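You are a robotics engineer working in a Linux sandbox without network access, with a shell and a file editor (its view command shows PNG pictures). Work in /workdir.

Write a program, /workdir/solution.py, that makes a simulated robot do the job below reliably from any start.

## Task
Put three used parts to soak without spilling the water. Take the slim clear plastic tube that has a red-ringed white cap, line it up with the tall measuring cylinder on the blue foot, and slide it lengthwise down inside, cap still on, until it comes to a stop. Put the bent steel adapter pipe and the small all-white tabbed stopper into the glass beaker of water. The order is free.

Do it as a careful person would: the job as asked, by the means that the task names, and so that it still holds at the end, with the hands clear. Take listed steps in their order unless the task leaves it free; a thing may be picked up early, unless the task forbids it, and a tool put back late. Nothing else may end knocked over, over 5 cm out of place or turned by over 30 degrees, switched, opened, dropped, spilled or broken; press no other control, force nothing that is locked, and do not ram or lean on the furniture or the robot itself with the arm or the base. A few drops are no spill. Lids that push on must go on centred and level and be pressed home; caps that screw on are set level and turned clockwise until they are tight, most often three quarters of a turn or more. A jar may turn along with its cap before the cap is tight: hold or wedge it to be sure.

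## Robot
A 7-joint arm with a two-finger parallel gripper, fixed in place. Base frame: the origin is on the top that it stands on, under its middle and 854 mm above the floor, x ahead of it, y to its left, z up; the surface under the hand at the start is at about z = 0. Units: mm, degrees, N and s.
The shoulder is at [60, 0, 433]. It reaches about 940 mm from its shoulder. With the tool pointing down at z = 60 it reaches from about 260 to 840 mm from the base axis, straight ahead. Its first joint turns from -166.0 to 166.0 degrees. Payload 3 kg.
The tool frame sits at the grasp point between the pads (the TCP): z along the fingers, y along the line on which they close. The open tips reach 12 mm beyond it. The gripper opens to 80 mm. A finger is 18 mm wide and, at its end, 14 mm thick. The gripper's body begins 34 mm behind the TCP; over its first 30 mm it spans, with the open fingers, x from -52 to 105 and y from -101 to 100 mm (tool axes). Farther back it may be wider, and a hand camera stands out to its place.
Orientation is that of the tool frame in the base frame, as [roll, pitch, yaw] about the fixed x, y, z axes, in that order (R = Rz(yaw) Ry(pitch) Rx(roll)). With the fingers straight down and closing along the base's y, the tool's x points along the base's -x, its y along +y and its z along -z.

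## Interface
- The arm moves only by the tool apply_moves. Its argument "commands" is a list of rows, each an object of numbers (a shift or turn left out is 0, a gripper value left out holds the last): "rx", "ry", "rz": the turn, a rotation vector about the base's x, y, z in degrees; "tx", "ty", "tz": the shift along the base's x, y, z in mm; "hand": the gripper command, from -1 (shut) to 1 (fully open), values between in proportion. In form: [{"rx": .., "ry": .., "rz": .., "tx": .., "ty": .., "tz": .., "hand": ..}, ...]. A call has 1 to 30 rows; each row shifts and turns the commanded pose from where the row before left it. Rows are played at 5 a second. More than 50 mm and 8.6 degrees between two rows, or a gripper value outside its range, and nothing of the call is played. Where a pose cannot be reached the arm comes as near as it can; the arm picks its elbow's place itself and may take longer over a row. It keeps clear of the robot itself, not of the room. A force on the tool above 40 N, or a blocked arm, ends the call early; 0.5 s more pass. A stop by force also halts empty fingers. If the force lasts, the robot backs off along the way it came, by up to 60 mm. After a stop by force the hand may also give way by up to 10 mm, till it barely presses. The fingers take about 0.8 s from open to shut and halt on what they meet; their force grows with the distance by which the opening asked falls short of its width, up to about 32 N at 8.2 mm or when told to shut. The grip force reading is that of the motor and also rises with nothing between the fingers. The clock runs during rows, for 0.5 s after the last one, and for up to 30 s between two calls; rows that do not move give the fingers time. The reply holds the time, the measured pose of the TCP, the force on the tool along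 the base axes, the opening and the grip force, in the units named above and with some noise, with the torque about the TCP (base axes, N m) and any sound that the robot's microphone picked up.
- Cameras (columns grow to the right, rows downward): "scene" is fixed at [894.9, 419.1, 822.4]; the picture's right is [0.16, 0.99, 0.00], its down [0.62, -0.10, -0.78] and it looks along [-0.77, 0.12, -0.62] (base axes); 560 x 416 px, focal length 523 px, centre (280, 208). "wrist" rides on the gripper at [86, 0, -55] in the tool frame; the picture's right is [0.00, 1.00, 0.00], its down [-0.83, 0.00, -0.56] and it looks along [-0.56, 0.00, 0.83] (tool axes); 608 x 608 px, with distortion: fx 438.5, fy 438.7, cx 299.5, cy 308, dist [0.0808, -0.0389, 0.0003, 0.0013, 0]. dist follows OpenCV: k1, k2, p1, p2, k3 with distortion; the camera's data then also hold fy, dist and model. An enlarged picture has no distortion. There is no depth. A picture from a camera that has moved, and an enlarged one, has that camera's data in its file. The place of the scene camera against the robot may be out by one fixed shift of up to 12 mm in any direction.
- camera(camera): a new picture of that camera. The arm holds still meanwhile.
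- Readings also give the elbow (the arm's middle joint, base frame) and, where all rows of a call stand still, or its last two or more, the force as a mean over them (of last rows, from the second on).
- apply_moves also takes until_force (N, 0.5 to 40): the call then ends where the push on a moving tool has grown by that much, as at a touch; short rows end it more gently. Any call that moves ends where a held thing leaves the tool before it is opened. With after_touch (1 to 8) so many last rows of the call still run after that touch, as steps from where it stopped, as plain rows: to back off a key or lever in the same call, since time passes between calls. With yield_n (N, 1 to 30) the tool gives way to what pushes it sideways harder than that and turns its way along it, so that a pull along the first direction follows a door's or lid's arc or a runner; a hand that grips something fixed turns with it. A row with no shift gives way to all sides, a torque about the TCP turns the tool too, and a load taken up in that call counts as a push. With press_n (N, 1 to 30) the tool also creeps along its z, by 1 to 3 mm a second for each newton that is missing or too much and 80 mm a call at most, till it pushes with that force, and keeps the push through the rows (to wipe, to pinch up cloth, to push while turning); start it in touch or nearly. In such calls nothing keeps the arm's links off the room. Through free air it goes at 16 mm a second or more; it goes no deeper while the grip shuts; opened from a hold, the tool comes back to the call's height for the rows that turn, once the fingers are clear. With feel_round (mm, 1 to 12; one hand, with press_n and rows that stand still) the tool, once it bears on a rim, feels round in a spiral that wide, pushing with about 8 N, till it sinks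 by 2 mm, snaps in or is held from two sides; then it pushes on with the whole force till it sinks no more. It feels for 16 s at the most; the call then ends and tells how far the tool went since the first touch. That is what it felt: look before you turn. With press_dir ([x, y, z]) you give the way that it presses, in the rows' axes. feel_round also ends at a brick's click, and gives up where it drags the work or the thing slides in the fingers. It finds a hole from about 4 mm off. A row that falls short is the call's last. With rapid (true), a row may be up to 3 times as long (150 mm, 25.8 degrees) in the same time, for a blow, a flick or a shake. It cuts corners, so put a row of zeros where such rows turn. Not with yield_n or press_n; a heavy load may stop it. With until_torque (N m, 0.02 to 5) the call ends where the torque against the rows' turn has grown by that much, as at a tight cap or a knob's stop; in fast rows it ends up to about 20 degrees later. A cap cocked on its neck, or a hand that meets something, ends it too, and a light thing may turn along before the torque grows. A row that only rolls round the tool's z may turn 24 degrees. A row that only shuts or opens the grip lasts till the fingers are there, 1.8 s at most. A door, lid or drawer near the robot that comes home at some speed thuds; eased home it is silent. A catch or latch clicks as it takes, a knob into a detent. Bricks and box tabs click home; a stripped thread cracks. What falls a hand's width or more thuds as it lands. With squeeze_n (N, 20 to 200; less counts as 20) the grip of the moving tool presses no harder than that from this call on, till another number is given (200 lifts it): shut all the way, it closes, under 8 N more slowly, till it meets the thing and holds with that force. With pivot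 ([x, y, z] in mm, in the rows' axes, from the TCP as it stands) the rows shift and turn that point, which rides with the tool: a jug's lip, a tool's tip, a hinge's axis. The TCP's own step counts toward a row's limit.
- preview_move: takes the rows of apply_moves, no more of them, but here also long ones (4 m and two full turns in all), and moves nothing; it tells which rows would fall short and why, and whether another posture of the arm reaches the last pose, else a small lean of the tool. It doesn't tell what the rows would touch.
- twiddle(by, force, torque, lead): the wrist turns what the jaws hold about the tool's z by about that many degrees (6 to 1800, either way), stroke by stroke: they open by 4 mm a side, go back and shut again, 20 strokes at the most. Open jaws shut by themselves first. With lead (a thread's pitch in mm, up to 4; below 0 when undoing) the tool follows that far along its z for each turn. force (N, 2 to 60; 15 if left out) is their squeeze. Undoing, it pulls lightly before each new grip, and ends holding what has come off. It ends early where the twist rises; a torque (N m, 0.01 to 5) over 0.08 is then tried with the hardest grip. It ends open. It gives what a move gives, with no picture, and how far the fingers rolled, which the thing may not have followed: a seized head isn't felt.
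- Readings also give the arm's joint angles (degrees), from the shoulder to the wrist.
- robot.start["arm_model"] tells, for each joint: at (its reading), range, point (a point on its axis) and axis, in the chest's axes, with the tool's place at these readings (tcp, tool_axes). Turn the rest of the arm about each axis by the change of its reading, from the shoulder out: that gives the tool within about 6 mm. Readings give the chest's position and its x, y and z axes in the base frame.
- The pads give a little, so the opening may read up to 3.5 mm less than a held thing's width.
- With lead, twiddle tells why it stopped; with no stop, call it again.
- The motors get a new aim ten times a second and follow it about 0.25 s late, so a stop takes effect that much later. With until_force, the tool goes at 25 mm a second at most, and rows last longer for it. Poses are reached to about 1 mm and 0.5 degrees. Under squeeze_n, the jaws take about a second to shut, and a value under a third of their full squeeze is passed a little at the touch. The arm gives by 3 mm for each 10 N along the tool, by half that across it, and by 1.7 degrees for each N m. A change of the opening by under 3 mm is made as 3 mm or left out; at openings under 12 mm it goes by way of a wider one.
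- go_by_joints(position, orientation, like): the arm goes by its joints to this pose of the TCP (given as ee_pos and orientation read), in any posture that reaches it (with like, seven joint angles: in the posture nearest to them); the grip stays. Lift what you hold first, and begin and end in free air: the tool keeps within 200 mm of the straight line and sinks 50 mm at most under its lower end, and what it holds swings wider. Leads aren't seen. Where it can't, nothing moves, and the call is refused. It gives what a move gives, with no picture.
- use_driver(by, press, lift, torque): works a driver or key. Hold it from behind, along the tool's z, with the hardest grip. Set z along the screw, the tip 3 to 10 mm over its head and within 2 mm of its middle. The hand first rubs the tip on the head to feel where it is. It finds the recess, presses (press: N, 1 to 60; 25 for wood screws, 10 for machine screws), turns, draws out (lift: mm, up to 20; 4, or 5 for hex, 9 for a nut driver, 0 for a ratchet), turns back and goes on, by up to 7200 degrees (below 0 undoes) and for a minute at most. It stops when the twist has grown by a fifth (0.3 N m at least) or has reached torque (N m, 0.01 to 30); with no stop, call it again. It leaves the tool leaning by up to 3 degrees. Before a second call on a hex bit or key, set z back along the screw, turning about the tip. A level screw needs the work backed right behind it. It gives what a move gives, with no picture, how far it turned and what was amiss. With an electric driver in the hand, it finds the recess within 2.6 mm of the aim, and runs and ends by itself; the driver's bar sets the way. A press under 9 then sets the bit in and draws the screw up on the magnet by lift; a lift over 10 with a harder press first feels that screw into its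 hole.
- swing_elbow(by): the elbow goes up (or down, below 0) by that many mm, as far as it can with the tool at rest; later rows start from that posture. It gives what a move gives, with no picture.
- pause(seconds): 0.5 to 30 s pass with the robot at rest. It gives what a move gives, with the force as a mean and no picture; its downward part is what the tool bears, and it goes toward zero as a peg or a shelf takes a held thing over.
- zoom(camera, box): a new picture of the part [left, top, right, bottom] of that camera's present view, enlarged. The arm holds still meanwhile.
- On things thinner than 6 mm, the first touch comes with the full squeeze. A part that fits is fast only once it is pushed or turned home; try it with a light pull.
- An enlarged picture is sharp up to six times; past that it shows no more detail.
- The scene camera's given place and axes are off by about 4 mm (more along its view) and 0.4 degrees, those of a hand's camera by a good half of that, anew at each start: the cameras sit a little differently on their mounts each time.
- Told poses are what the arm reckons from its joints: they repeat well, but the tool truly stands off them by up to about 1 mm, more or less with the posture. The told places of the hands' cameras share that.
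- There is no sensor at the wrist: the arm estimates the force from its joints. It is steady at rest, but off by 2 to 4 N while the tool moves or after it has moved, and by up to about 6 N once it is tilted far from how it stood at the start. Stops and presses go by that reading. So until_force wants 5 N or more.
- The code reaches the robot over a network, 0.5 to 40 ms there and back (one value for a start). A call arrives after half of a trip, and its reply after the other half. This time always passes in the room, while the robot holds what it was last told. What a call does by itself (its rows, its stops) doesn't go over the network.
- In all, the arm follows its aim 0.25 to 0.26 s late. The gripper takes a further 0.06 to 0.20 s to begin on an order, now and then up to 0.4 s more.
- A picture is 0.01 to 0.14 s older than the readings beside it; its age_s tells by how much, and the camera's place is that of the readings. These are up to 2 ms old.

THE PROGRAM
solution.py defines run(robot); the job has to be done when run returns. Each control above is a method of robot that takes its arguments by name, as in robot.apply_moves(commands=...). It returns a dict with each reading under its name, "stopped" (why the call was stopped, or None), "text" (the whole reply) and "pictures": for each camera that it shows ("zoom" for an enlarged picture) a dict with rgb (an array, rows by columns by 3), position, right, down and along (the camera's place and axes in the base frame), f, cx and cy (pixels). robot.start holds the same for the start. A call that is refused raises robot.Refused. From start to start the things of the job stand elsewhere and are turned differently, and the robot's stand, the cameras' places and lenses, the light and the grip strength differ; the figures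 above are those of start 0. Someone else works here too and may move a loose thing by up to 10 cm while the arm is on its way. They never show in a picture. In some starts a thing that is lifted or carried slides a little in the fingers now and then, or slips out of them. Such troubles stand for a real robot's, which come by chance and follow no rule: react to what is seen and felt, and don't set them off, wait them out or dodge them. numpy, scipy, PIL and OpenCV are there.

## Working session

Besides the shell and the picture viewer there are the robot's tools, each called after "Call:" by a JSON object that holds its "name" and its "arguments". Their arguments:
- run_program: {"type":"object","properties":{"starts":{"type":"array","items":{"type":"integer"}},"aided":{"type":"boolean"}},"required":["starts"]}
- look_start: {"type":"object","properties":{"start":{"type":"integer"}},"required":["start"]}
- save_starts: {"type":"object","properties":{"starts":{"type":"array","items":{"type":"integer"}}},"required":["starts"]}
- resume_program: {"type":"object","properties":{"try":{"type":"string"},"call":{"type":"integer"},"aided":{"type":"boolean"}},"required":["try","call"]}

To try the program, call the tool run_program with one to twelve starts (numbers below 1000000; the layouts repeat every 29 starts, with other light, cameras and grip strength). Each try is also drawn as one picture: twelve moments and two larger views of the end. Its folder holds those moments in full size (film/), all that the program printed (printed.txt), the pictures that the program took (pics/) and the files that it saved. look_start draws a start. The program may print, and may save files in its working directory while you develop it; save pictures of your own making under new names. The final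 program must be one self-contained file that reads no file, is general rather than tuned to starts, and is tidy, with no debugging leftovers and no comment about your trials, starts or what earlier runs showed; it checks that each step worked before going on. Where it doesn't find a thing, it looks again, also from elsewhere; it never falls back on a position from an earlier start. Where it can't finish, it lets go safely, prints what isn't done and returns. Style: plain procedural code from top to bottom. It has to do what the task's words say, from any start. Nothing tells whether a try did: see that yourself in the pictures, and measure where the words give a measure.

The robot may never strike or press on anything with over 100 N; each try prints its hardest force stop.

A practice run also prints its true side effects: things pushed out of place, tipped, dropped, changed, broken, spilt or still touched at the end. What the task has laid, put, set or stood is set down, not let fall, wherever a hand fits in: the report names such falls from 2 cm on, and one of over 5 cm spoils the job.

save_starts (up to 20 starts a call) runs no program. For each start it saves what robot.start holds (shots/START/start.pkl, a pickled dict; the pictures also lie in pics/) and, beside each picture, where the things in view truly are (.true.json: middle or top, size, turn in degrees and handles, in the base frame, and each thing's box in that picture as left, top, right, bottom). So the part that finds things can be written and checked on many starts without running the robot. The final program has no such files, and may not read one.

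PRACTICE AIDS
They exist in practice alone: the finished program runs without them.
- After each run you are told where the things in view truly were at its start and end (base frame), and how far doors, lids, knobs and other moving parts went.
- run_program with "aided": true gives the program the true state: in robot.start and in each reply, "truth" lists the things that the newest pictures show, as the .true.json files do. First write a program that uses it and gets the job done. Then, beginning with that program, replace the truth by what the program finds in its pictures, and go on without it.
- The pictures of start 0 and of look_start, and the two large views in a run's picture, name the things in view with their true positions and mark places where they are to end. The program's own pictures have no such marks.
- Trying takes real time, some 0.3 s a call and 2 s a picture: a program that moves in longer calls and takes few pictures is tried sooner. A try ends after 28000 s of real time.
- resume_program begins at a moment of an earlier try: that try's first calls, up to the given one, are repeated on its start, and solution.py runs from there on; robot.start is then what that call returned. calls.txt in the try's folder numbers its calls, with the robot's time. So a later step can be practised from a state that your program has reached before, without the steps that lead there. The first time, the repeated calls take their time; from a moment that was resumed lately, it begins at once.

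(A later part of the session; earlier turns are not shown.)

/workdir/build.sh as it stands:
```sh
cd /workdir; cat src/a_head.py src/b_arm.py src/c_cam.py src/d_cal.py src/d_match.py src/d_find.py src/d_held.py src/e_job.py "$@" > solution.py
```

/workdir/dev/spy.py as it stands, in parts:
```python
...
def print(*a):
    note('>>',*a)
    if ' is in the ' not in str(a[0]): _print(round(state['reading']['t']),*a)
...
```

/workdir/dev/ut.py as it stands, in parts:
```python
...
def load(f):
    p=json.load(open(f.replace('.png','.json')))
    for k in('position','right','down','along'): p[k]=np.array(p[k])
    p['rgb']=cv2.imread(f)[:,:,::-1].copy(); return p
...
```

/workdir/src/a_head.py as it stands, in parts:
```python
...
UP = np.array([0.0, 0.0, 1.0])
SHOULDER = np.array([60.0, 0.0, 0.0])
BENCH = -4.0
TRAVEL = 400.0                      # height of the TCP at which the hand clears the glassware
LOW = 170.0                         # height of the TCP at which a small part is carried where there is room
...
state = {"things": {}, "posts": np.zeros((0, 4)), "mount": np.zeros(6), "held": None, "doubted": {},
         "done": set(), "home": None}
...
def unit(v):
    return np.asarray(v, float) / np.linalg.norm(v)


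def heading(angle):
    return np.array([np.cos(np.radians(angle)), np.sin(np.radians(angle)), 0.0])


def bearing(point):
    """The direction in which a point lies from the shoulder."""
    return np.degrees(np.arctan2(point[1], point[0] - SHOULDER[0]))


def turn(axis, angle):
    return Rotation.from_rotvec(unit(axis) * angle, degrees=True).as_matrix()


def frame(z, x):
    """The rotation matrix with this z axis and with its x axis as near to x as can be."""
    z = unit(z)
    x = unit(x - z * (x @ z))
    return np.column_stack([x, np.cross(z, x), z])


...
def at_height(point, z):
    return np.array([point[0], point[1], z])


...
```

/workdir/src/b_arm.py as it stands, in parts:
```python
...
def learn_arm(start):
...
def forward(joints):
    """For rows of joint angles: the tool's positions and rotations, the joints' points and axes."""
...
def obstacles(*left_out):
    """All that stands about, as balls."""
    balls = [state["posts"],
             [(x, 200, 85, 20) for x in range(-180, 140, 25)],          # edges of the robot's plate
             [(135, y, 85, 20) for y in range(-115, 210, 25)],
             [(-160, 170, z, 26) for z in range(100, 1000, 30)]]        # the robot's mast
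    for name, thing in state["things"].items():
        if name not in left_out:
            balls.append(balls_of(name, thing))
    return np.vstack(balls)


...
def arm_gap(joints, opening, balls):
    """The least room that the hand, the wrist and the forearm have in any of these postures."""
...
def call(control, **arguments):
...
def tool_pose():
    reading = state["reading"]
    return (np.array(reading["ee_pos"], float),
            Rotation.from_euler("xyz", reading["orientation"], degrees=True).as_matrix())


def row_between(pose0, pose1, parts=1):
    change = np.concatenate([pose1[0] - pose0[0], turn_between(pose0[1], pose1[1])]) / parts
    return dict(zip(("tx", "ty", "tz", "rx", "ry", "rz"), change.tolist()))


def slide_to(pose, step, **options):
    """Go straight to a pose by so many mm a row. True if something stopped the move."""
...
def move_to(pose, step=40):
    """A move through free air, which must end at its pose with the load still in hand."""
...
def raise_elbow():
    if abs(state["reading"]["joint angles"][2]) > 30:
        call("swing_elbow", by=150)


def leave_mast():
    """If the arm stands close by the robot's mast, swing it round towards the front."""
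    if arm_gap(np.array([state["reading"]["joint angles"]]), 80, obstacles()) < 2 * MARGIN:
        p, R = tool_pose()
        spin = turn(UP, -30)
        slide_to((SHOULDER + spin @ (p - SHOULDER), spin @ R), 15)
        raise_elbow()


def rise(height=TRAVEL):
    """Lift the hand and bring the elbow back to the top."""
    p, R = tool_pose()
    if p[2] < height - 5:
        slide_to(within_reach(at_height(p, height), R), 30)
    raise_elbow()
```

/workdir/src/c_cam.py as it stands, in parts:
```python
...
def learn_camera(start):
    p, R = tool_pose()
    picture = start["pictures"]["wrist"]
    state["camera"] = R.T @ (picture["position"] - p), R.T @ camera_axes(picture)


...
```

```bash
cd /workdir && ls runs | tail -12 && ls shots/5019 shots/5019/pics && cat src/c_cam.py src/d_cal.py
```

```text
050_start223
050_start224
050_start225
050_start226
050_start227
050_start228
052_start2
053_start223
053_start226
056_start226
057_start226
058_start226
shots/5019:
pics
start.pkl

shots/5019/pics:
000_scene.json
000_scene.png
000_scene.true.json
000_wrist.json
000_wrist.png
000_wrist.true.json
# ---------------------------------------------------------------- pictures

def camera_axes(picture):
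    return np.column_stack([picture["right"], picture["down"], picture["along"]])


def learn_camera(start):
    p, R = tool_pose()
    picture = start["pictures"]["wrist"]
    state["camera"] = R.T @ (picture["position"] - p), R.T @ camera_axes(picture)


def camera_pose(picture, mount=None):
    """Where the wrist camera truly was, given how it sits on its mount (a shift and a turn)."""
    mount = state["mount"] if mount is None else mount
    axes = camera_axes(picture)
    return (picture["position"] + axes @ mount[:3],
            axes @ Rotation.from_rotvec(mount[3:], degrees=True).as_matrix())


def take_picture():
    """A picture from the wrist at rest, freed of its distortion."""
    call("pause", seconds=0.5)
    check_load()
    reply = call("camera", camera="wrist")
    picture = dict(reply["pictures"]["wrist"], tool=tool_pose(), width=state["reading"]["width"])
    if "dist" in picture:
        f, cx, cy = picture["f"], picture["cx"], picture["cy"]
        lens = np.array([[f, 0, cx], [0, picture.get("fy", f), cy], [0, 0, 1]])
        ideal = np.array([[f, 0, cx], [0, f, cy], [0, 0, 1]])
        size = picture["rgb"].shape[1::-1]
        maps = cv2.initUndistortRectifyMap(lens, np.array(picture["dist"], float), None, ideal, size, cv2.CV_32FC1)
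        picture["rgb"] = cv2.remap(picture["rgb"], *maps, cv2.INTER_CUBIC, borderMode=cv2.BORDER_REPLICATE)
    return picture


def project(picture, points):
    """The pixels at which points of the base frame show."""
    position, axes = camera_pose(picture)
    local = (points - position) @ axes
    return picture["f"] * local[..., :2] / np.maximum(local[..., 2:], 1) + (picture["cx"], picture["cy"])


def rays_of(picture, pixels, mount=None):
    """The camera's place and its lines of sight through these pixels."""
    position, axes = camera_pose(picture, mount)
    local = np.column_stack([(pixels - (picture["cx"], picture["cy"])) / picture["f"], np.ones(len(pixels))])
    return position, local @ axes.T / np.linalg.norm(local, axis=1, keepdims=True)


def open_view(picture):
    """A mask of the pixels that show the room, not the fingers or the border."""
    mask = np.zeros(picture["rgb"].shape[:2], np.uint8)
    mask[14:-14, 14:-14] = 255
    half = picture["width"] / 2
    p, R = picture["tool"]
    for side in (-1, 1):
        corners = np.array(list(product((-13, 13), (side * (half - 4), side * (half + 28)), (-45, 15))))
        cv2.fillConvexPoly(mask, cv2.convexHull(project(picture, p + corners @ R.T).astype(np.int32)), 0)
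    return mask


def enlarge(picture, point, reach):
    """A new, enlarged picture of all within reach of a point."""
    size = np.array(picture["rgb"].shape[1::-1])
    half = min(reach * picture["f"] / np.linalg.norm(point - picture["position"]), size.min() / 2)
    centre = np.clip(project(picture, point), half, size - half)
    reply = call("zoom", camera="wrist", box=[*(centre - half).tolist(), *(centre + half).tolist()])
    return dict(reply["pictures"]["zoom"], tool=picture["tool"], width=picture["width"])


def viewpoint(point, height, lean, side, spin, aside=0):
    """The tool's pose for a look at a point: the line of sight leans towards the heading side,
    the picture's lower edge lies towards the heading spin, and the point is aside of its middle."""
    sight = unit(np.tan(np.radians(lean)) * heading(side) - UP)
    axes = frame(sight, heading(spin + 90))
    axes = turn(axes[:, 1], aside) @ axes
    R = axes @ state["camera"][1].T
    return point + sight * (height - point[2]) / sight[2] - R @ state["camera"][0], R


def go_and_look(point, heights):
    """A picture of a point from above, or None. A part in hand stays low, over the bench and out of the way."""
    held, outward, asides = state["held"], bearing(point), [0]
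    if held:
        asides = [aside for aside in (-19, 19) if aside * middle_of(held["name"], held)[1] > -60]
    options = []
    for height, lean, spin, aside in product(heights, (0, 12, 24, 36), range(-135, 136, 45), asides):
        pose = viewpoint(point, height, lean, outward, outward + spin, aside)
        options.append({"cost": lean / 2 + height / 8 + (off_bench(pose[0]) / 4 if held else 0), "poses": [pose]})
    ways = ((LOW,) if held else ()) + (TRAVEL - 60, TRAVEL + 20, TRAVEL + 100)
    plan = first_in_reach(rank(options, state["reading"]["width"], None, ways))
    if not plan:
        return None
    travel(plan)
    raise_elbow()
    return take_picture()


def sweep(bearings, height, reach):
    """Go round the robot with the hand turned this way and that, and yield a picture at each stop."""
    here = bearing(tool_pose()[0])
    for i, side in enumerate(sorted(bearings, reverse=bool(here > np.mean(bearings)))):
        point = SHOULDER + reach * heading(side)
        options = [{"cost": abs(spin - 60 * (-1) ** i) / 2 + abs(lean - 12),
                    "poses": [viewpoint(point, height, lean, side, side + spin)]}
                   for spin, lean in product(range(-90, 91, 30), (12, 22))]
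        plan = first_in_reach(rank(options, state["reading"]["width"], None))
        if plan:
            travel(plan)
            raise_elbow()
            yield take_picture()


# ---------------------------------------------------------------- marks that show in two pictures

def marks_in(picture):
    """The pixels and the descriptions of a picture's marks."""
    sift = cv2.SIFT_create(contrastThreshold=0.012, enable_precise_upscale=True)
    keys, codes = sift.detectAndCompute(cv2.cvtColor(picture["rgb"], cv2.COLOR_RGB2GRAY), open_view(picture))
    return np.array([key.pt for key in keys]).reshape(-1, 2), codes if keys else np.zeros((0, 128), np.float32)


def pair_up(marks, others):
    """The places, in each of two lists, of the marks that are in both."""
    found = cv2.BFMatcher().knnMatch(marks[1], others[1], 2) if min(len(marks[0]), len(others[0])) > 2 else []
    matches = [best for best, second in found if best.distance < 0.75 * second.distance]
    return marks[0][[m.queryIdx for m in matches]], others[0][[m.trainIdx for m in matches]]


def robust_fit(misses_of, guess, usual, spreads):
    """The values, of about their usual size, that leave the least misses; stray misses count for little."""
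    for spread in spreads:
        def misfit(values):
            misses = misses_of(values) / spread
            return np.concatenate([np.sign(misses) * np.sqrt(np.log1p(misses ** 2)), values / usual])
        guess = least_squares(misfit, guess, x_scale=usual).x
    return guess


def crossings(pairs, mount):
    """Where the two lines of sight of each mark meet, and by how many pixels they miss each other."""
    points, misses = [], []
    for first, pixels, second, others in pairs:
        (p, u), (q, v) = rays_of(first, pixels, mount), rays_of(second, others, mount)
        normal = np.cross(u, v)
        square = (normal ** 2).sum(1) + 1e-12
        far = (np.cross(q - p, v) * normal).sum(1) / square
        points.append(p + far[:, None] * u)
        misses.append(normal @ (q - p) / np.sqrt(square) * first["f"] / np.maximum(far, 100))
    return np.vstack(points), np.concatenate(misses)


def calibrate(pictures):
    """Find how the camera sits on its mount, and give the places of the marks that told it."""
    pairs = []
    for (first, marks), (second, other_marks) in combinations(zip(pictures, map(marks_in, pictures)), 2):
        pixels, others = pair_up(marks, other_marks)
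        points, misses = crossings([(first, pixels, second, others)], np.zeros(6))
        good = (np.abs(misses) < 10) & (points[:, 2] > -1000) & (points[:, 2] < 400)
        if good.sum() > 5:
            pairs.append((first, pixels[good], second, others[good]))
    if not pairs:
        return np.zeros((0, 3))
    state["mount"] = robust_fit(lambda mount: crossings(pairs, mount)[1], np.zeros(6),
                                np.array([1.5, 1.5, 2.0, 0.2, 0.2, 0.2]), (3.0, 1.0, 0.4))
    points, misses = crossings(pairs, state["mount"])
    return points[np.abs(misses) < 0.7]
```

Call:
{"name": "look_start", "arguments": {"start": 226}}

```text
t: 0.0
ee_pos: [-151.2, 381.6, 567.0]
orientation: [-180.0, 0.0, 180.0]
ft_force: [0.0, 0.0, 0.0]
ft_torque: [0.0, 0.0, 0.0]
width: 80.1
gripper_force: 0.0
joint angles: [52.1, -40.0, 48.9, 120.2, 29.0, 88.8, 92.8]
elbow: [-88.0, -89.0, 709.8]
chest position: [-0.1, -0.1, 432.9]
chest axes: [[1.0, 0.0002, 0.0], [-0.0002, 1.0, 0.0], [0.0, 0.0, 1.0]]
pictures: runs/059_start226/pics/000_scene.png, runs/059_start226/pics/000_wrist.png
```

View /workdir/runs/059_start226/pics/000_scene.png

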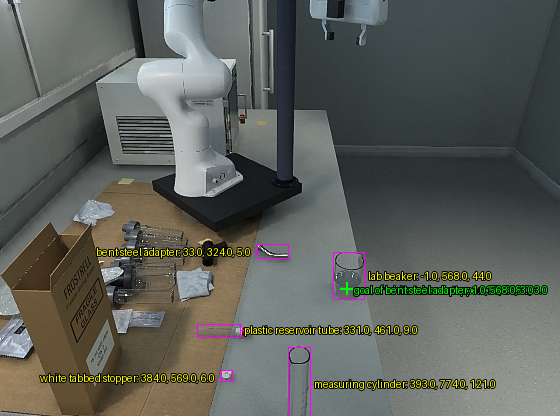

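```bash
cd /workdir && python3 -c "
import pickle,numpy as np
s=pickle.load(open('shots/5019/start.pkl','rb'))
print(s['arm_model']); print(s['text'])
"; cat runs/056_start226/printed.txt | head -60; echo; cat runs/057_start226/printed.txt | head -60
```

```text
{'at': [52.15, -39.96, 48.95, 120.23, 28.98, 88.79, 92.79], 'range': [[-164.0, 164.0], [-99.0, 99.0], [-164.0, 164.0], [6.0, 174.0], [-164.0, 164.0], [-33.0, 179.0], [-209.0, 119.0]], 'point': [[60.0, 0.0, 0.0], [60.0, 0.0, 0.0], [-64.5, -160.3, 242.2], [-88.2, -89.3, 277.0], [-147.1, 293.7, 341.0], [-147.1, 293.7, 341.0], [-151.4, 381.6, 234.0]], 'axis': [[0.0, 0.0, 1.0], [-0.7896, 0.6136, 0.0], [-0.3941, -0.5072, 0.7665], [-0.8732, -0.0534, -0.4844], [-0.0492, 0.9986, -0.0214], [-0.9988, -0.0492, 0.0], [0.0, -0.0003, -1.0]], 'slides': [False, False, False, False, False, False, False], 'tcp': [-151.4, 381.6, 134.0], 'tool_axes': [[-1.0, -0.0005, 0.0], [-0.0005, 1.0, -0.0003], [0.0, -0.0003, -1.0]]}
t: 0.0
ee_pos: [-151.6, 381.4, 566.6]
orientation: [-180.0, 0.0, -180.0]
ft_force: [0.0, 0.0, 0.0]
ft_torque: [0.0, 0.0, 0.0]
width: 80.1
gripper_force: 0.0
joint angles: [52.1, -40.0, 48.9, 120.2, 29.0, 88.8, 92.8]
elbow: [-88.0, -88.9, 710.0]
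chest position: [-0.0, 0.1, 432.7]
chest axes: [[1.0, 0.0002, 0.0], [-0.0002, 1.0, 0.0], [0.0, 0.0, 1.0]]
start [-151.2, 381.6, 567.0] [52.1, -40.0, 48.9, 120.2, 29.0, 88.8, 92.8] [-88.0, -89.0, 709.8] [0.0, 0.0, 0.0] None gap -39 t: 0.0
ee_pos: [-151.2, 381.6, 567.0]
orientation: [-180.0, 0.0, 180.0]
ft_force: [0.0, 0.0, 0.0]
ft_torque: [0.0, 0.0, 0.0]
width: 80.1
gripper_force: 0.0
join
swing [-67.5, 417.5, 567.1] [-3.6, -85.2, 46.2, 114.5, 63.3, 126.3, 62.9] [-246.0, 79.2, 516.2] [-1.5, -1.1, -0.1] None gap -45 t: 3.1
ee_pos: [-67.5, 417.5, 567.1]
orientation: [179.9, 0.0, 168.2]
ft_force: [-1.5, -1.1, -0.1]
ft_torque: [-0.07, -0.23, -0.01]
width: 80.1
gripper_force: 0
swing [-50.9, 420.5, 567.1] [-6.6, -86.3, 45.5, 114.6, 63.8, 127.3, 62.2] [-243.1, 94.1, 511.0] [-1.3, -1.2, 0.3] None gap -48 t: 4.1
ee_pos: [-50.9, 420.5, 567.1]
orientation: [179.8, 0.0, 166.0]
ft_force: [-1.3, -1.2, 0.3]
ft_torque: [-0.03, -0.17, -0.01]
width: 80.1
gripper_force: 0.
swing [-51.0, 420.4, 567.0] [-6.6, -86.3, 45.5, 114.6, 63.8, 127.3, 62.2] [-243.1, 94.1, 511.0] [-1.3, -1.2, 0.5] None gap -48 t: 4.8
ee_pos: [-51.0, 420.4, 567.0]
orientation: [179.9, 0.0, 166.0]
ft_force: [-1.3, -1.2, 0.5]
ft_torque: [-0.02, -0.18, 0.0]
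width: 80.1
gripper_force: 0.1

elbow [-51.0, 420.4, 567.0] [-6.6, -86.3, 45.5, 114.6, 63.8, 127.3, 62.2] [-243.1, 94.1, 511.0] [-1.4, -1.3, 0.5] None gap -48 t: 5.7
ee_pos: [-51.0, 420.4, 567.0]
orientation: [179.9, 0.0, 166.0]
ft_force: [-1.4, -1.3, 0.5]
ft_torque: [-0.01, -0.18, 0.0]
width: 80.1
gripper_force: 0.1


(150, 0, 0) would fall short: row 1 (row 1: the arm would meet the robot's body; short by 70.0 mm and 0.0 degrees; another posture of the arm reaches the last pose)
(100, -100, 0) would fall short: row 1 (row 1: the arm would meet the robot's body; short by 44.0 mm and 0.0 degrees; no clear posture reaches the last pose from here; it does with the tool turned by [-15.0, 0.0, 0.0] degrees about the base axes)
(0, 0, -100) every row is in reach
(0, 0, 150) would fall short: row 1 (row 1: the arm would meet the robot's body; short by 68.0 mm and 0.0 degrees; no clear posture reaches the last pose from here; it does with the tool turned by [0.0, -15.0, 0.0] degrees about the base axes)
(100, 100, 0) would fall short: row 1 (row 1: the arm would meet the robot's body; short by 24.0 mm and 0.0 degrees; another posture of the arm reaches the last pose)
go_by_joints was refused: it found no way there; nothing moved
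go_by_joints was refused: it found no way there; nothing moved
elbow [-151.1, 381.7, 567.0] [52.1, -40.0, 48.9, 120.2, 29.0, 88.8, 92.8] [-88.0, -89.0, 709.8] None gap -39
```

```bash
cd /workdir && cat > dev/x7.py <<'EOF'

def show(tag):
    r=state["reading"]
    print(tag, r["ee_pos"], r["orientation"], r["joint angles"], r["elbow"], r["ft_force"], r["stopped"] if "stopped" in r else None, "gap %.0f"%arm_gap(np.array([r["joint angles"]]),80,obstacles()), "t", r["t"])

def prev(poses):
    poses=[tool_pose()]+poses
    return call("preview_move",commands=[row_between(a,b) for a,b in zip(poses,poses[1:])])["text"]

def run(robot):
    state["robot"], state["reading"] = robot, robot.start
    learn_arm(robot.start); learn_camera(robot.start)
    show("start")
    p, R = tool_pose()
    def swung(a):
        s=turn(UP,a); return SHOULDER+s@(p-SHOULDER), s@R
    def at(b,rad,z):
        return at_height(SHOULDER+rad*heading(b),z), frame(-UP,-heading(b))
    for a in (15,30,45):
        print(a, prev([swung(x) for x in np.linspace(0,a,4)[1:]]))
    for rad,z in ((70,850),(100,800),(130,800),(130,700),(40,800)):
        print(rad,z,prev([swung(15),swung(30),swung(45),at(170,rad,z),at(130,rad,z),at(90,rad,z),at(50,rad,z),at(50,400,560)]))
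    for a in (15,30,45):
        slide_to(swung(a),15); show("swing %d"%a)
    raise_elbow(); show("elbow")
    call("camera",camera="scene")
    for like in (None,[48,-28,0,128,0,80,48]):
        try:
            kw={} if like is None else {"like":like}
            call("go_by_joints",position=[330,300,560],orientation=[180,0,180],**kw); show("joints"); break
        except Setback as s: print(s)
    for rad,z in ((70,850),(100,800),(130,800),(130,700),(40,800)):
        print(rad,z,prev([at(170,rad,z),at(130,rad,z),at(90,rad,z),at(50,rad,z),at(50,400,560)]))
EOF
bash build.sh dev/x7.py; python3 - <<'EOF'
import pickle,glob,numpy as np,collections
c=collections.defaultdict(list)
for f in glob.glob('/workdir/shots/*/start.pkl'):
    s=pickle.load(open(f,'rb')); n=int(f.split('/')[-2])
    c[(tuple(np.round(np.array(s['ee_pos'])/10).astype(int)*10))].append((n,s['joint angles']))
for k,v in sorted(c.items(), key=lambda kv: np.arctan2(kv[0][1],kv[0][0]-60))[-22:]:
    print([int(x) for x in k],[n for n,_ in v],v[0][1])
print(len(c), sum(len(v) for v in c.values()))
EOF
```

```text
[130, 430, 490] [5027] [77.2, -21.0, 3.0, 132.6, 1.2, 68.3, 79.5]
[120, 370, 510] [30] [77.7, -32.6, 2.1, 138.9, 1.2, 73.8, 79.3]
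[110, 530, 550] [6] [78.4, -5.5, 6.0, 107.2, 0.6, 78.3, 84.3]
[80, 430, 470] [5000] [74.5, -22.2, 11.5, 136.1, 4.7, 65.7, 83.3]
[80, 460, 520] [5032] [60.9, -20.0, 23.4, 124.2, 8.1, 74.5, 80.8]
[50, 440, 560] [5017] [61.1, -23.4, 25.2, 120.7, 9.9, 80.8, 82.8]
[50, 400, 480] [5007] [65.9, -29.8, 22.1, 139.3, 11.6, 69.1, 81.2]
[30, 430, 490] [5015] [61.0, -26.6, 29.1, 133.5, 13.3, 70.6, 83.0]
[-20, 480, 530] [5016] [61.4, -16.7, 33.7, 119.5, 9.5, 74.6, 91.5]
[-20, 460, 460] [5039] [60.9, -18.2, 35.4, 130.4, 11.5, 65.0, 90.0]
[-40, 400, 500] [5014] [75.7, -28.8, 23.4, 134.1, 11.5, 73.1, 93.1]
[-60, 480, 460] [10] [53.2, -15.1, 47.4, 125.2, 12.1, 65.8, 94.6]
[-70, 480, 470] [36] [53.5, -15.6, 47.5, 124.2, 12.4, 67.0, 95.0]
[-70, 460, 510] [7] [64.5, -19.4, 37.0, 123.1, 12.1, 73.0, 96.3]
[-60, 420, 470] [5023] [71.1, -23.7, 31.7, 133.7, 13.1, 67.4, 95.3]
[-90, 480, 520] [5038] [57.2, -16.2, 45.6, 117.7, 12.0, 74.2, 98.3]
[-60, 380, 500] [28] [89.5, -30.3, 15.6, 137.1, 8.2, 72.5, 100.5]
[-80, 420, 550] [5024] [86.2, -22.6, 18.6, 123.0, 7.2, 78.5, 102.1]
[-100, 470, 520] [23] [68.9, -13.9, 36.1, 117.5, 8.5, 73.9, 101.7]
[-100, 450, 560] [22] [71.6, -17.7, 32.3, 116.1, 9.5, 79.2, 100.8]
[-110, 470, 550] [19] [74.0, -13.0, 32.4, 112.5, 7.1, 78.6, 104.4]
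[-150, 380, 570] [5019, 226] [52.1, -40.0, 48.9, 120.2, 29.0, 88.8, 92.8]
80 82
```

Call:
{"name": "run_program", "arguments": {"starts": [226]}}

```text
start 226: the program ran to its end; ended at 13 s after 19 calls; force stops 0; side effects: none; picture: runs/060_start226/film.png
truly, at the start (base frame, mm): plastic reservoir tube middle [331.0, 461.0, 9.0], turned -135.0 degrees; measuring cylinder middle [393.0, 774.0, 121.0], turned -173.0 degrees; white tabbed stopper middle [384.0, 569.0, 6.0], turned 37.0 degrees; lab beaker middle [-1.0, 568.0, 44.0], turned -7.0 degrees; bent steel adapter middle [33.0, 324.0, 5.0], turned -135.0 degrees
truly, at the end (base frame, mm): plastic reservoir tube middle [331.0, 461.0, 9.0], turned -135.0 degrees; measuring cylinder middle [393.0, 774.0, 121.0], turned -173.0 degrees; white tabbed stopper middle [384.0, 569.0, 6.0], turned 37.0 degrees; lab beaker middle [-1.0, 568.0, 44.0], turned -7.0 degrees; bent steel adapter middle [33.0, 324.0, 5.0], turned -135.0 degrees; front carton flap middle [556.0, 420.0, 314.0], turned to 104.0 degrees (shut 0.0, open 180.0); back carton flap middle [603.0, 372.0, 314.0], turned to 104.0 degrees (shut 0.0, open 180.0)
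truly, parts that move: front carton flap turns from 0 (shut) to 180 (open) degrees: 104 at the start, 104 to 104 on the way, 104 at the end; back carton flap turns from 0 (shut) to 180 (open) degrees: 104 at the start, 104 to 104 on the way, 104 at the end
start [-151.2, 381.6, 567.0] [-180.0, 0.0, 180.0] [52.1, -40.0, 48.9, 120.2, 29.0, 88.8, 92.8] [-88.0, -89.0, 709.8] [0.0, 0.0, 0.0] None gap -39 t 0.0
15 every row is in reach
30 every row is in reach
45 every row is in reach
70 850 every row is in reach
100 800 every row is in reach
130 800 every row is in reach
130 700 every row is in reach
40 800 every row is in reach
swing 15 [-242.6, 313.6, 567.5] [179.8, 0.3, -165.2] [55.5, -50.2, 52.9, 119.1, 37.7, 95.1, 85.0] [-114.0, -135.8, 674.2] [-0.9, -0.7, -0.8] None gap -2 t 2.7
swing 30 [-313.7, 224.8, 566.2] [180.0, -0.2, -149.7] [66.7, -53.7, 53.5, 118.8, 41.1, 97.8, 81.8] [-90.1, -180.9, 659.0] [-0.7, -1.0, 0.5] None gap 27 t 4.9
swing 45 [-359.1, 120.4, 566.9] [-179.9, -0.2, -135.1] [78.0, -57.5, 53.8, 118.1, 44.0, 100.9, 79.6] [-54.9, -221.0, 644.0] [-0.2, -0.1, -2.0] None gap 60 t 7.0
elbow [-358.9, 121.0, 566.8] [-179.9, -0.1, -135.2] [126.7, -26.5, 29.9, 121.6, 13.1, 82.1, 107.3] [73.1, -86.0, 748.1] [-1.3, -0.7, -0.7] None gap 56 t 8.9
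joints [330.1, 300.2, 560.3] [-179.7, -0.1, 179.8] [113.1, -46.3, -45.5, 125.6, -31.0, 90.8, 77.8] [188.0, -150.2, 693.1] [-1.0, -0.8, -1.0] None gap 60 t 13.0
70 850 every row is in reach
100 800 every row is in reach
130 800 every row is in reach
130 700 every row is in reach
40 800 every row is in reach
```

```bash
cd /workdir && python3 - <<'EOF'
import re
s=open('src/b_arm.py').read()
a=s.index('def leave_mast'); b=s.index('def rise')
s=s[:a]+'''def leave_mast():
    """If the forearm lies behind the robot's mast: back away, fold up over the base and come round to the front."""
    _, _, points, axes = forward(np.array([state["reading"]["joint angles"]]))
    elbow, wrist = points[0, 3], points[0, 5] + 75 * axes[0, 5]
    if bearing(wrist) % 360 > 90 and wrist[0] < 0 and np.cross(wrist - elbow, MAST - elbow)[2] < 0:
        p, R = tool_pose()
        for angle in np.linspace(0, 165 - bearing(p) % 360, 4)[1:]:
            slide_to((SHOULDER + turn(UP, angle) @ (p - SHOULDER), turn(UP, angle) @ R), 15)
        for side, far, z in ((170, 100, 800), (130, 100, 800), (90, 100, 800), (50, 100, 800), (50, 400, 560)):
            slide_to((at_height(SHOULDER + far * heading(side), z), frame(-UP, -heading(side))), 30)
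        raise_elbow()


'''+s[b:]
s=s.replace('''             [(-160, 170, z, 26) for z in range(100, 1000, 30)]]        # the robot's mast
''','''             [(*MAST[:2], z, 26) for z in range(100, 1000, 30)]]
''')
s=s.replace("bearing(wrist) % 360 > 90 and wrist[0] < 0 and","wrist[0] < 0 < wrist[1] and").replace("165 - bearing(p) % 360","165 - bearing(p)")
s=s.replace("            slide_to((SHOULDER + turn(UP, angle) @ (p - SHOULDER), turn(UP, angle) @ R), 15)","            move_to((SHOULDER + turn(UP, angle) @ (p - SHOULDER), turn(UP, angle) @ R), 15)")
s=s.replace("            slide_to((at_height(SHOULDER + far * heading(side), z), frame(-UP, -heading(side))), 30)","            move_to((at_height(SHOULDER + far * heading(side), z), frame(-UP, -heading(side))), 30)")
open('src/b_arm.py','w').write(s)
h=open('src/a_head.py').read()
h=h.replace("BENCH = -4.0\n","MAST = np.array([-160.0, 170.0, 0.0])       # the pole that stands on the robot's plate\nBENCH = -4.0\n")
open('src/a_head.py','w').write(h)
EOF
bash build.sh; grep -n "def leave_mast" -A14 solution.py; cat dev/t_start.py; cat > dev/t_hook.py <<'EOF'
import pickle,glob,sys,numpy as np
sys.path.insert(0,'/workdir')
import solution as S
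out=[]
for f in glob.glob('/workdir/shots/*/start.pkl'):
    s=pickle.load(open(f,'rb')); n=int(f.split('/')[-2])
    S.state["reading"]=s; S.learn_arm(s)
    _,_,points,axes=S.forward(np.array([s["joint angles"]]))
    e,w=points[0,3],points[0,5]+75*axes[0,5]
    d=(w-e)*(1,1,0)
    out.append((round(np.cross(S.unit(d),S.MAST-e)[2]),bool(w[0]<0<w[1]),n,round(S.arm_gap(np.array([s["joint angles"]]),80,S.obstacles()))))
print(sorted(out)[:24])
EOF
python3 dev/t_hook.py
```

```text
399:def leave_mast():
400-    """If the forearm lies behind the robot's mast: back away, fold up over the base and come round to the front."""
401-    _, _, points, axes = forward(np.array([state["reading"]["joint angles"]]))
402-    elbow, wrist = points[0, 3], points[0, 5] + 75 * axes[0, 5]
403-    if wrist[0] < 0 < wrist[1] and np.cross(wrist - elbow, MAST - elbow)[2] < 0:
404-        p, R = tool_pose()
405-        for angle in np.linspace(0, 165 - bearing(p), 4)[1:]:
406-            move_to((SHOULDER + turn(UP, angle) @ (p - SHOULDER), turn(UP, angle) @ R), 15)
407-        for side, far, z in ((170, 100, 800), (130, 100, 800), (90, 100, 800), (50, 100, 800), (50, 400, 560)):
408-            move_to((at_height(SHOULDER + far * heading(side), z), frame(-UP, -heading(side))), 30)
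409-        raise_elbow()
410-
411-
412-def rise(height=TRAVEL):
413-    """Lift the hand and bring the elbow back to the top."""
import sys,os; sys.path.insert(0,'/workdir/dev')
from data import *
G=source('a_head.py','b_arm.py','c_cam.py','d_cal.py','d_match.py','d_find.py','d_held.py','e_job.py'); st=G['state']
for k in sorted(map(int,os.listdir('/workdir/shots'))) if len(sys.argv)<2 else map(int,sys.argv[1:]):
    s=pickle.load(open(f'/workdir/shots/{k}/start.pkl','rb')); st['reading']=s; G['learn_arm'](s); G['learn_camera'](s)
    q=np.array([s['joint angles']])
    print(k,s['ee_pos'],s['orientation'],s['joint angles'],'gap',round(G['arm_gap'](q,80,G['obstacles']()),1), 'at-diff',np.abs(st['arm']['at']-q[0]).max().round(1))
[(-18, True, 226, -39), (-18, True, 5019, -39), (79, True, 28, -2), (79, True, 5023, -2), (81, True, 22, 1), (81, True, 5038, 0), (84, True, 5024, -2), (85, True, 7, 4), (86, True, 19, 4), (88, True, 23, 7), (92, True, 5014, 6), (94, True, 36, 14), (98, True, 10, 18), (116, True, 5039, 34), (121, True, 5016, 40), (122, False, 26, 37), (122, True, 5015, 41), (127, False, 5035, 32), (136, True, 5007, 53), (141, True, 5017, 59), (149, False, 5006, 60), (162, True, 5032, 60), (172, True, 5000, 60), (177, False, 5001, 60)]
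```

Call:
{"name": "run_program", "arguments": {"starts": [226]}}

```text
start 226: the program ran to its end; ended at 285 s after 213 calls; force stops 0; side effects: none; picture: runs/061_start226/film.png
truly, at the start (base frame, mm): plastic reservoir tube middle [331.0, 461.0, 9.0], turned -135.0 degrees; measuring cylinder middle [393.0, 774.0, 121.0], turned -173.0 degrees; white tabbed stopper middle [384.0, 569.0, 6.0], turned 37.0 degrees; lab beaker middle [-1.0, 568.0, 44.0], turned -7.0 degrees; bent steel adapter middle [33.0, 324.0, 5.0], turned -135.0 degrees
truly, at the end (base frame, mm): plastic reservoir tube middle [395.0, 773.0, 196.0], turned -120.0 degrees; measuring cylinder middle [393.0, 774.0, 121.0], turned -173.0 degrees; lab beaker middle [-1.0, 568.0, 44.0], turned -7.0 degrees; bent steel adapter middle [-1.0, 565.0, 41.0], turned -7.0 degrees; red-ringed cap middle [395.0, 773.0, 255.0], turned -120.0 degrees; front carton flap middle [556.0, 420.0, 314.0], turned to 104.0 degrees (shut 0.0, open 180.0)
truly, parts that move: front carton flap turns from 0 (shut) to 180 (open) degrees: 104 at the start, 104 to 104 on the way, 104 at the end; back carton flap turns from 0 (shut) to 180 (open) degrees: 104 at the start, 104 to 104 on the way, 104 at the end; valve knob turns from 0 (shut) to 180 (open) degrees: -0 at the start, -0 to -0 on the way, -0 at the end
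the stopper is in the beaker
the adapter is in the beaker
the tube is in the cylinder
```

```bash
cd /workdir && cp solution.py old/solution_0650.py && for d in runs/061_start226 runs/050_start2{16,19,20,21,22,24,25,28}; do echo $d $(ls $d/pics 2>/dev/null| grep zoom.png); done; ls runs | grep -E "start2(1|2)[0-9]"; cat dev/mont.py; grep -n "def arrived" -A45 src/*.py
```

```text
runs/061_start226 070_zoom.png 097_zoom.png 120_zoom.png 129_zoom.png 156_zoom.png 181_zoom.png 190_zoom.png 216_zoom.png 244_zoom.png
runs/050_start216
runs/050_start219 056_zoom.png 084_zoom.png 107_zoom.png 117_zoom.png 143_zoom.png 166_zoom.png 174_zoom.png 201_zoom.png 229_zoom.png
runs/050_start220 056_zoom.png 089_zoom.png 119_zoom.png 143_zoom.png 154_zoom.png 184_zoom.png 208_zoom.png 229_zoom.png 238_zoom.png 268_zoom.png 293_zoom.png 320_zoom.png
runs/050_start221 056_zoom.png 083_zoom.png 108_zoom.png 119_zoom.png 146_zoom.png 169_zoom.png 178_zoom.png 205_zoom.png 232_zoom.png
runs/050_start222 058_zoom.png 076_zoom.png 102_zoom.png 125_zoom.png 134_zoom.png 161_zoom.png 184_zoom.png 192_zoom.png 220_zoom.png 247_zoom.png
runs/050_start224 058_zoom.png 085_zoom.png 109_zoom.png 117_zoom.png 145_zoom.png 169_zoom.png 179_zoom.png 206_zoom.png 235_zoom.png
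runs/050_start225 057_zoom.png 086_zoom.png 111_zoom.png 119_zoom.png 146_zoom.png 161_zoom.png 184_zoom.png 193_zoom.png 221_zoom.png 248_zoom.png
runs/050_start228 058_zoom.png 084_zoom.png 109_zoom.png 119_zoom.png 145_zoom.png 169_zoom.png 178_zoom.png 205_zoom.png 236_zoom.png
047_start210
047_start211
047_start212
047_start213
047_start214
047_start215
048_start213
049_start216
050_start217
050_start218
050_start219
050_start220
050_start221
050_start222
050_start223
050_start224
050_start225
050_start226
050_start227
050_start228
053_start223
053_start226
056_start226
057_start226
058_start226
059_start226
060_start226
061_start226
import sys,cv2,numpy as np
out=sys.argv[1]; cols=int(sys.argv[2]); size=int(sys.argv[3]); fs=sys.argv[4:]
ims=[]
for f in fs:
    im=cv2.imread(f); s=size/max(im.shape[:2]); im=cv2.resize(im,None,fx=s,fy=s,interpolation=cv2.INTER_AREA if s<1 else cv2.INTER_CUBIC)
    c=np.zeros((size,size,3),np.uint8); c[:im.shape[0],:im.shape[1]]=im[:size,:size]
    cv2.putText(c,'/'.join(f.split('/')[-3::2])[:40],(3,12),0,.4,(0,255,255),1); ims.append(c)
while len(ims)%cols: ims.append(np.zeros_like(ims[0]))
cv2.imwrite(out,np.vstack([np.hstack(ims[i:i+cols]) for i in range(0,len(ims),cols)]))
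src/d_find.py:181:def arrived(name):
src/d_find.py-182-    """Look into a part's vessel: is the part there?"""
src/d_find.py-183-    return share_inside(name, locate(VESSELS[name])[1]) > SHOWS[name]
src/d_find.py-184-
src/d_find.py-185-
```

View /workdir/runs/061_start226/film.png

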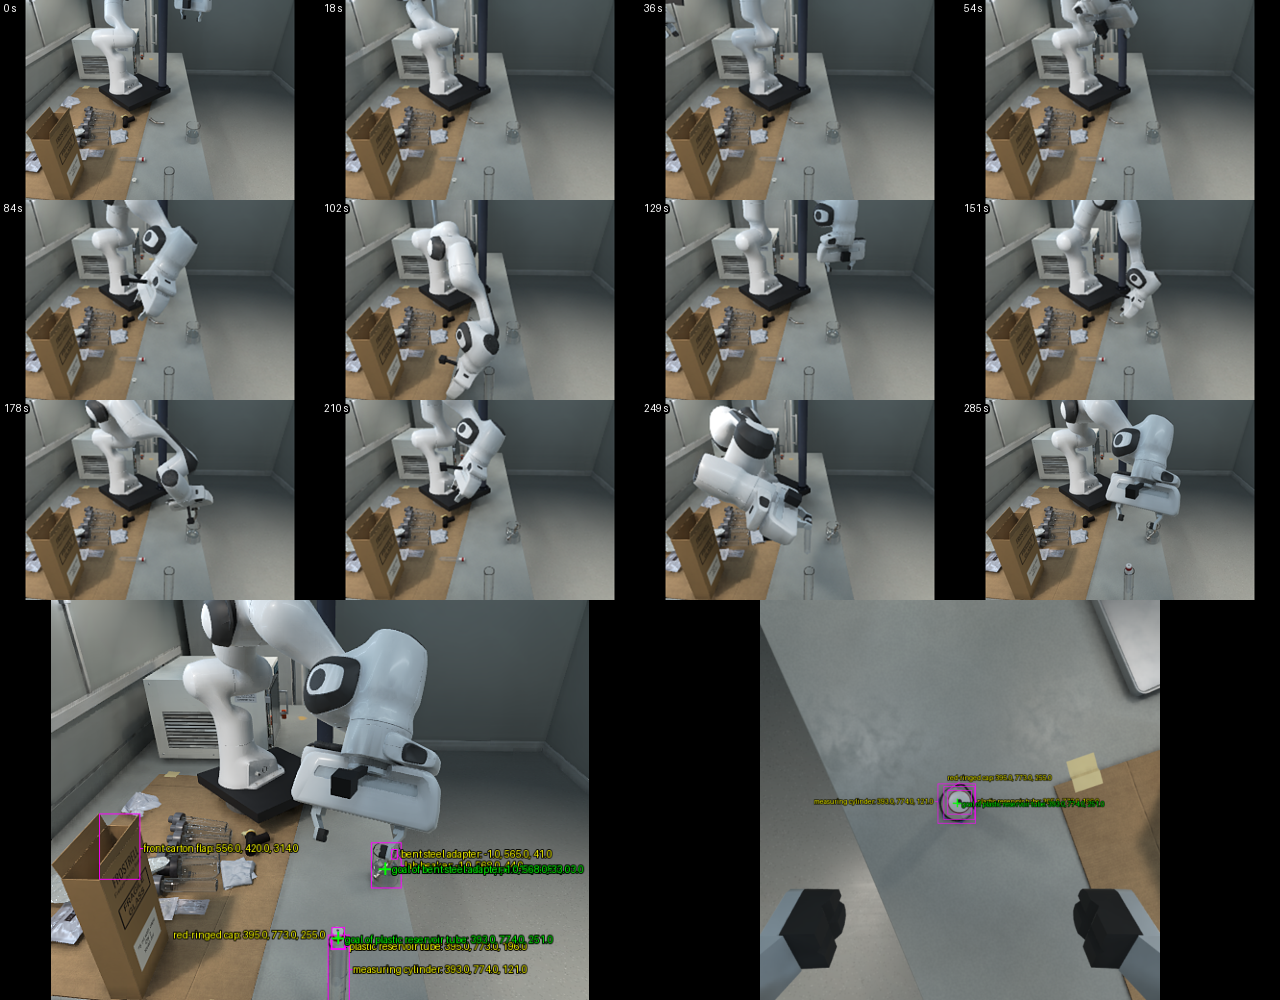

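```bash
cd /workdir && ls runs/049_start216/pics | grep zoom.png | tr '\n' ' '; cat > dev/beakers.py <<'EOF'
# last zoom of the beaker in each run (third from the end ... found by camera aim)
import sys,glob,json,subprocess,numpy as np,re
fs=[]
for d in sys.argv[2:]:
    z=sorted(glob.glob(d+'/pics/*_zoom.png'))
    calls=open(d+'/calls.txt').read()
    fs.append(z[int(sys.argv[1])])
subprocess.run(['python3','dev/mont.py','/tmp/b.png','5','260']+fs)
EOF
python3 dev/beakers.py -4 runs/061_start226 runs/049_start216 runs/050_start2{19,20,21,22,24,25,28}
```

```text
055_zoom.png 082_zoom.png 106_zoom.png 115_zoom.png 140_zoom.png 165_zoom.png 174_zoom.png 201_zoom.png 228_zoom.png 
```

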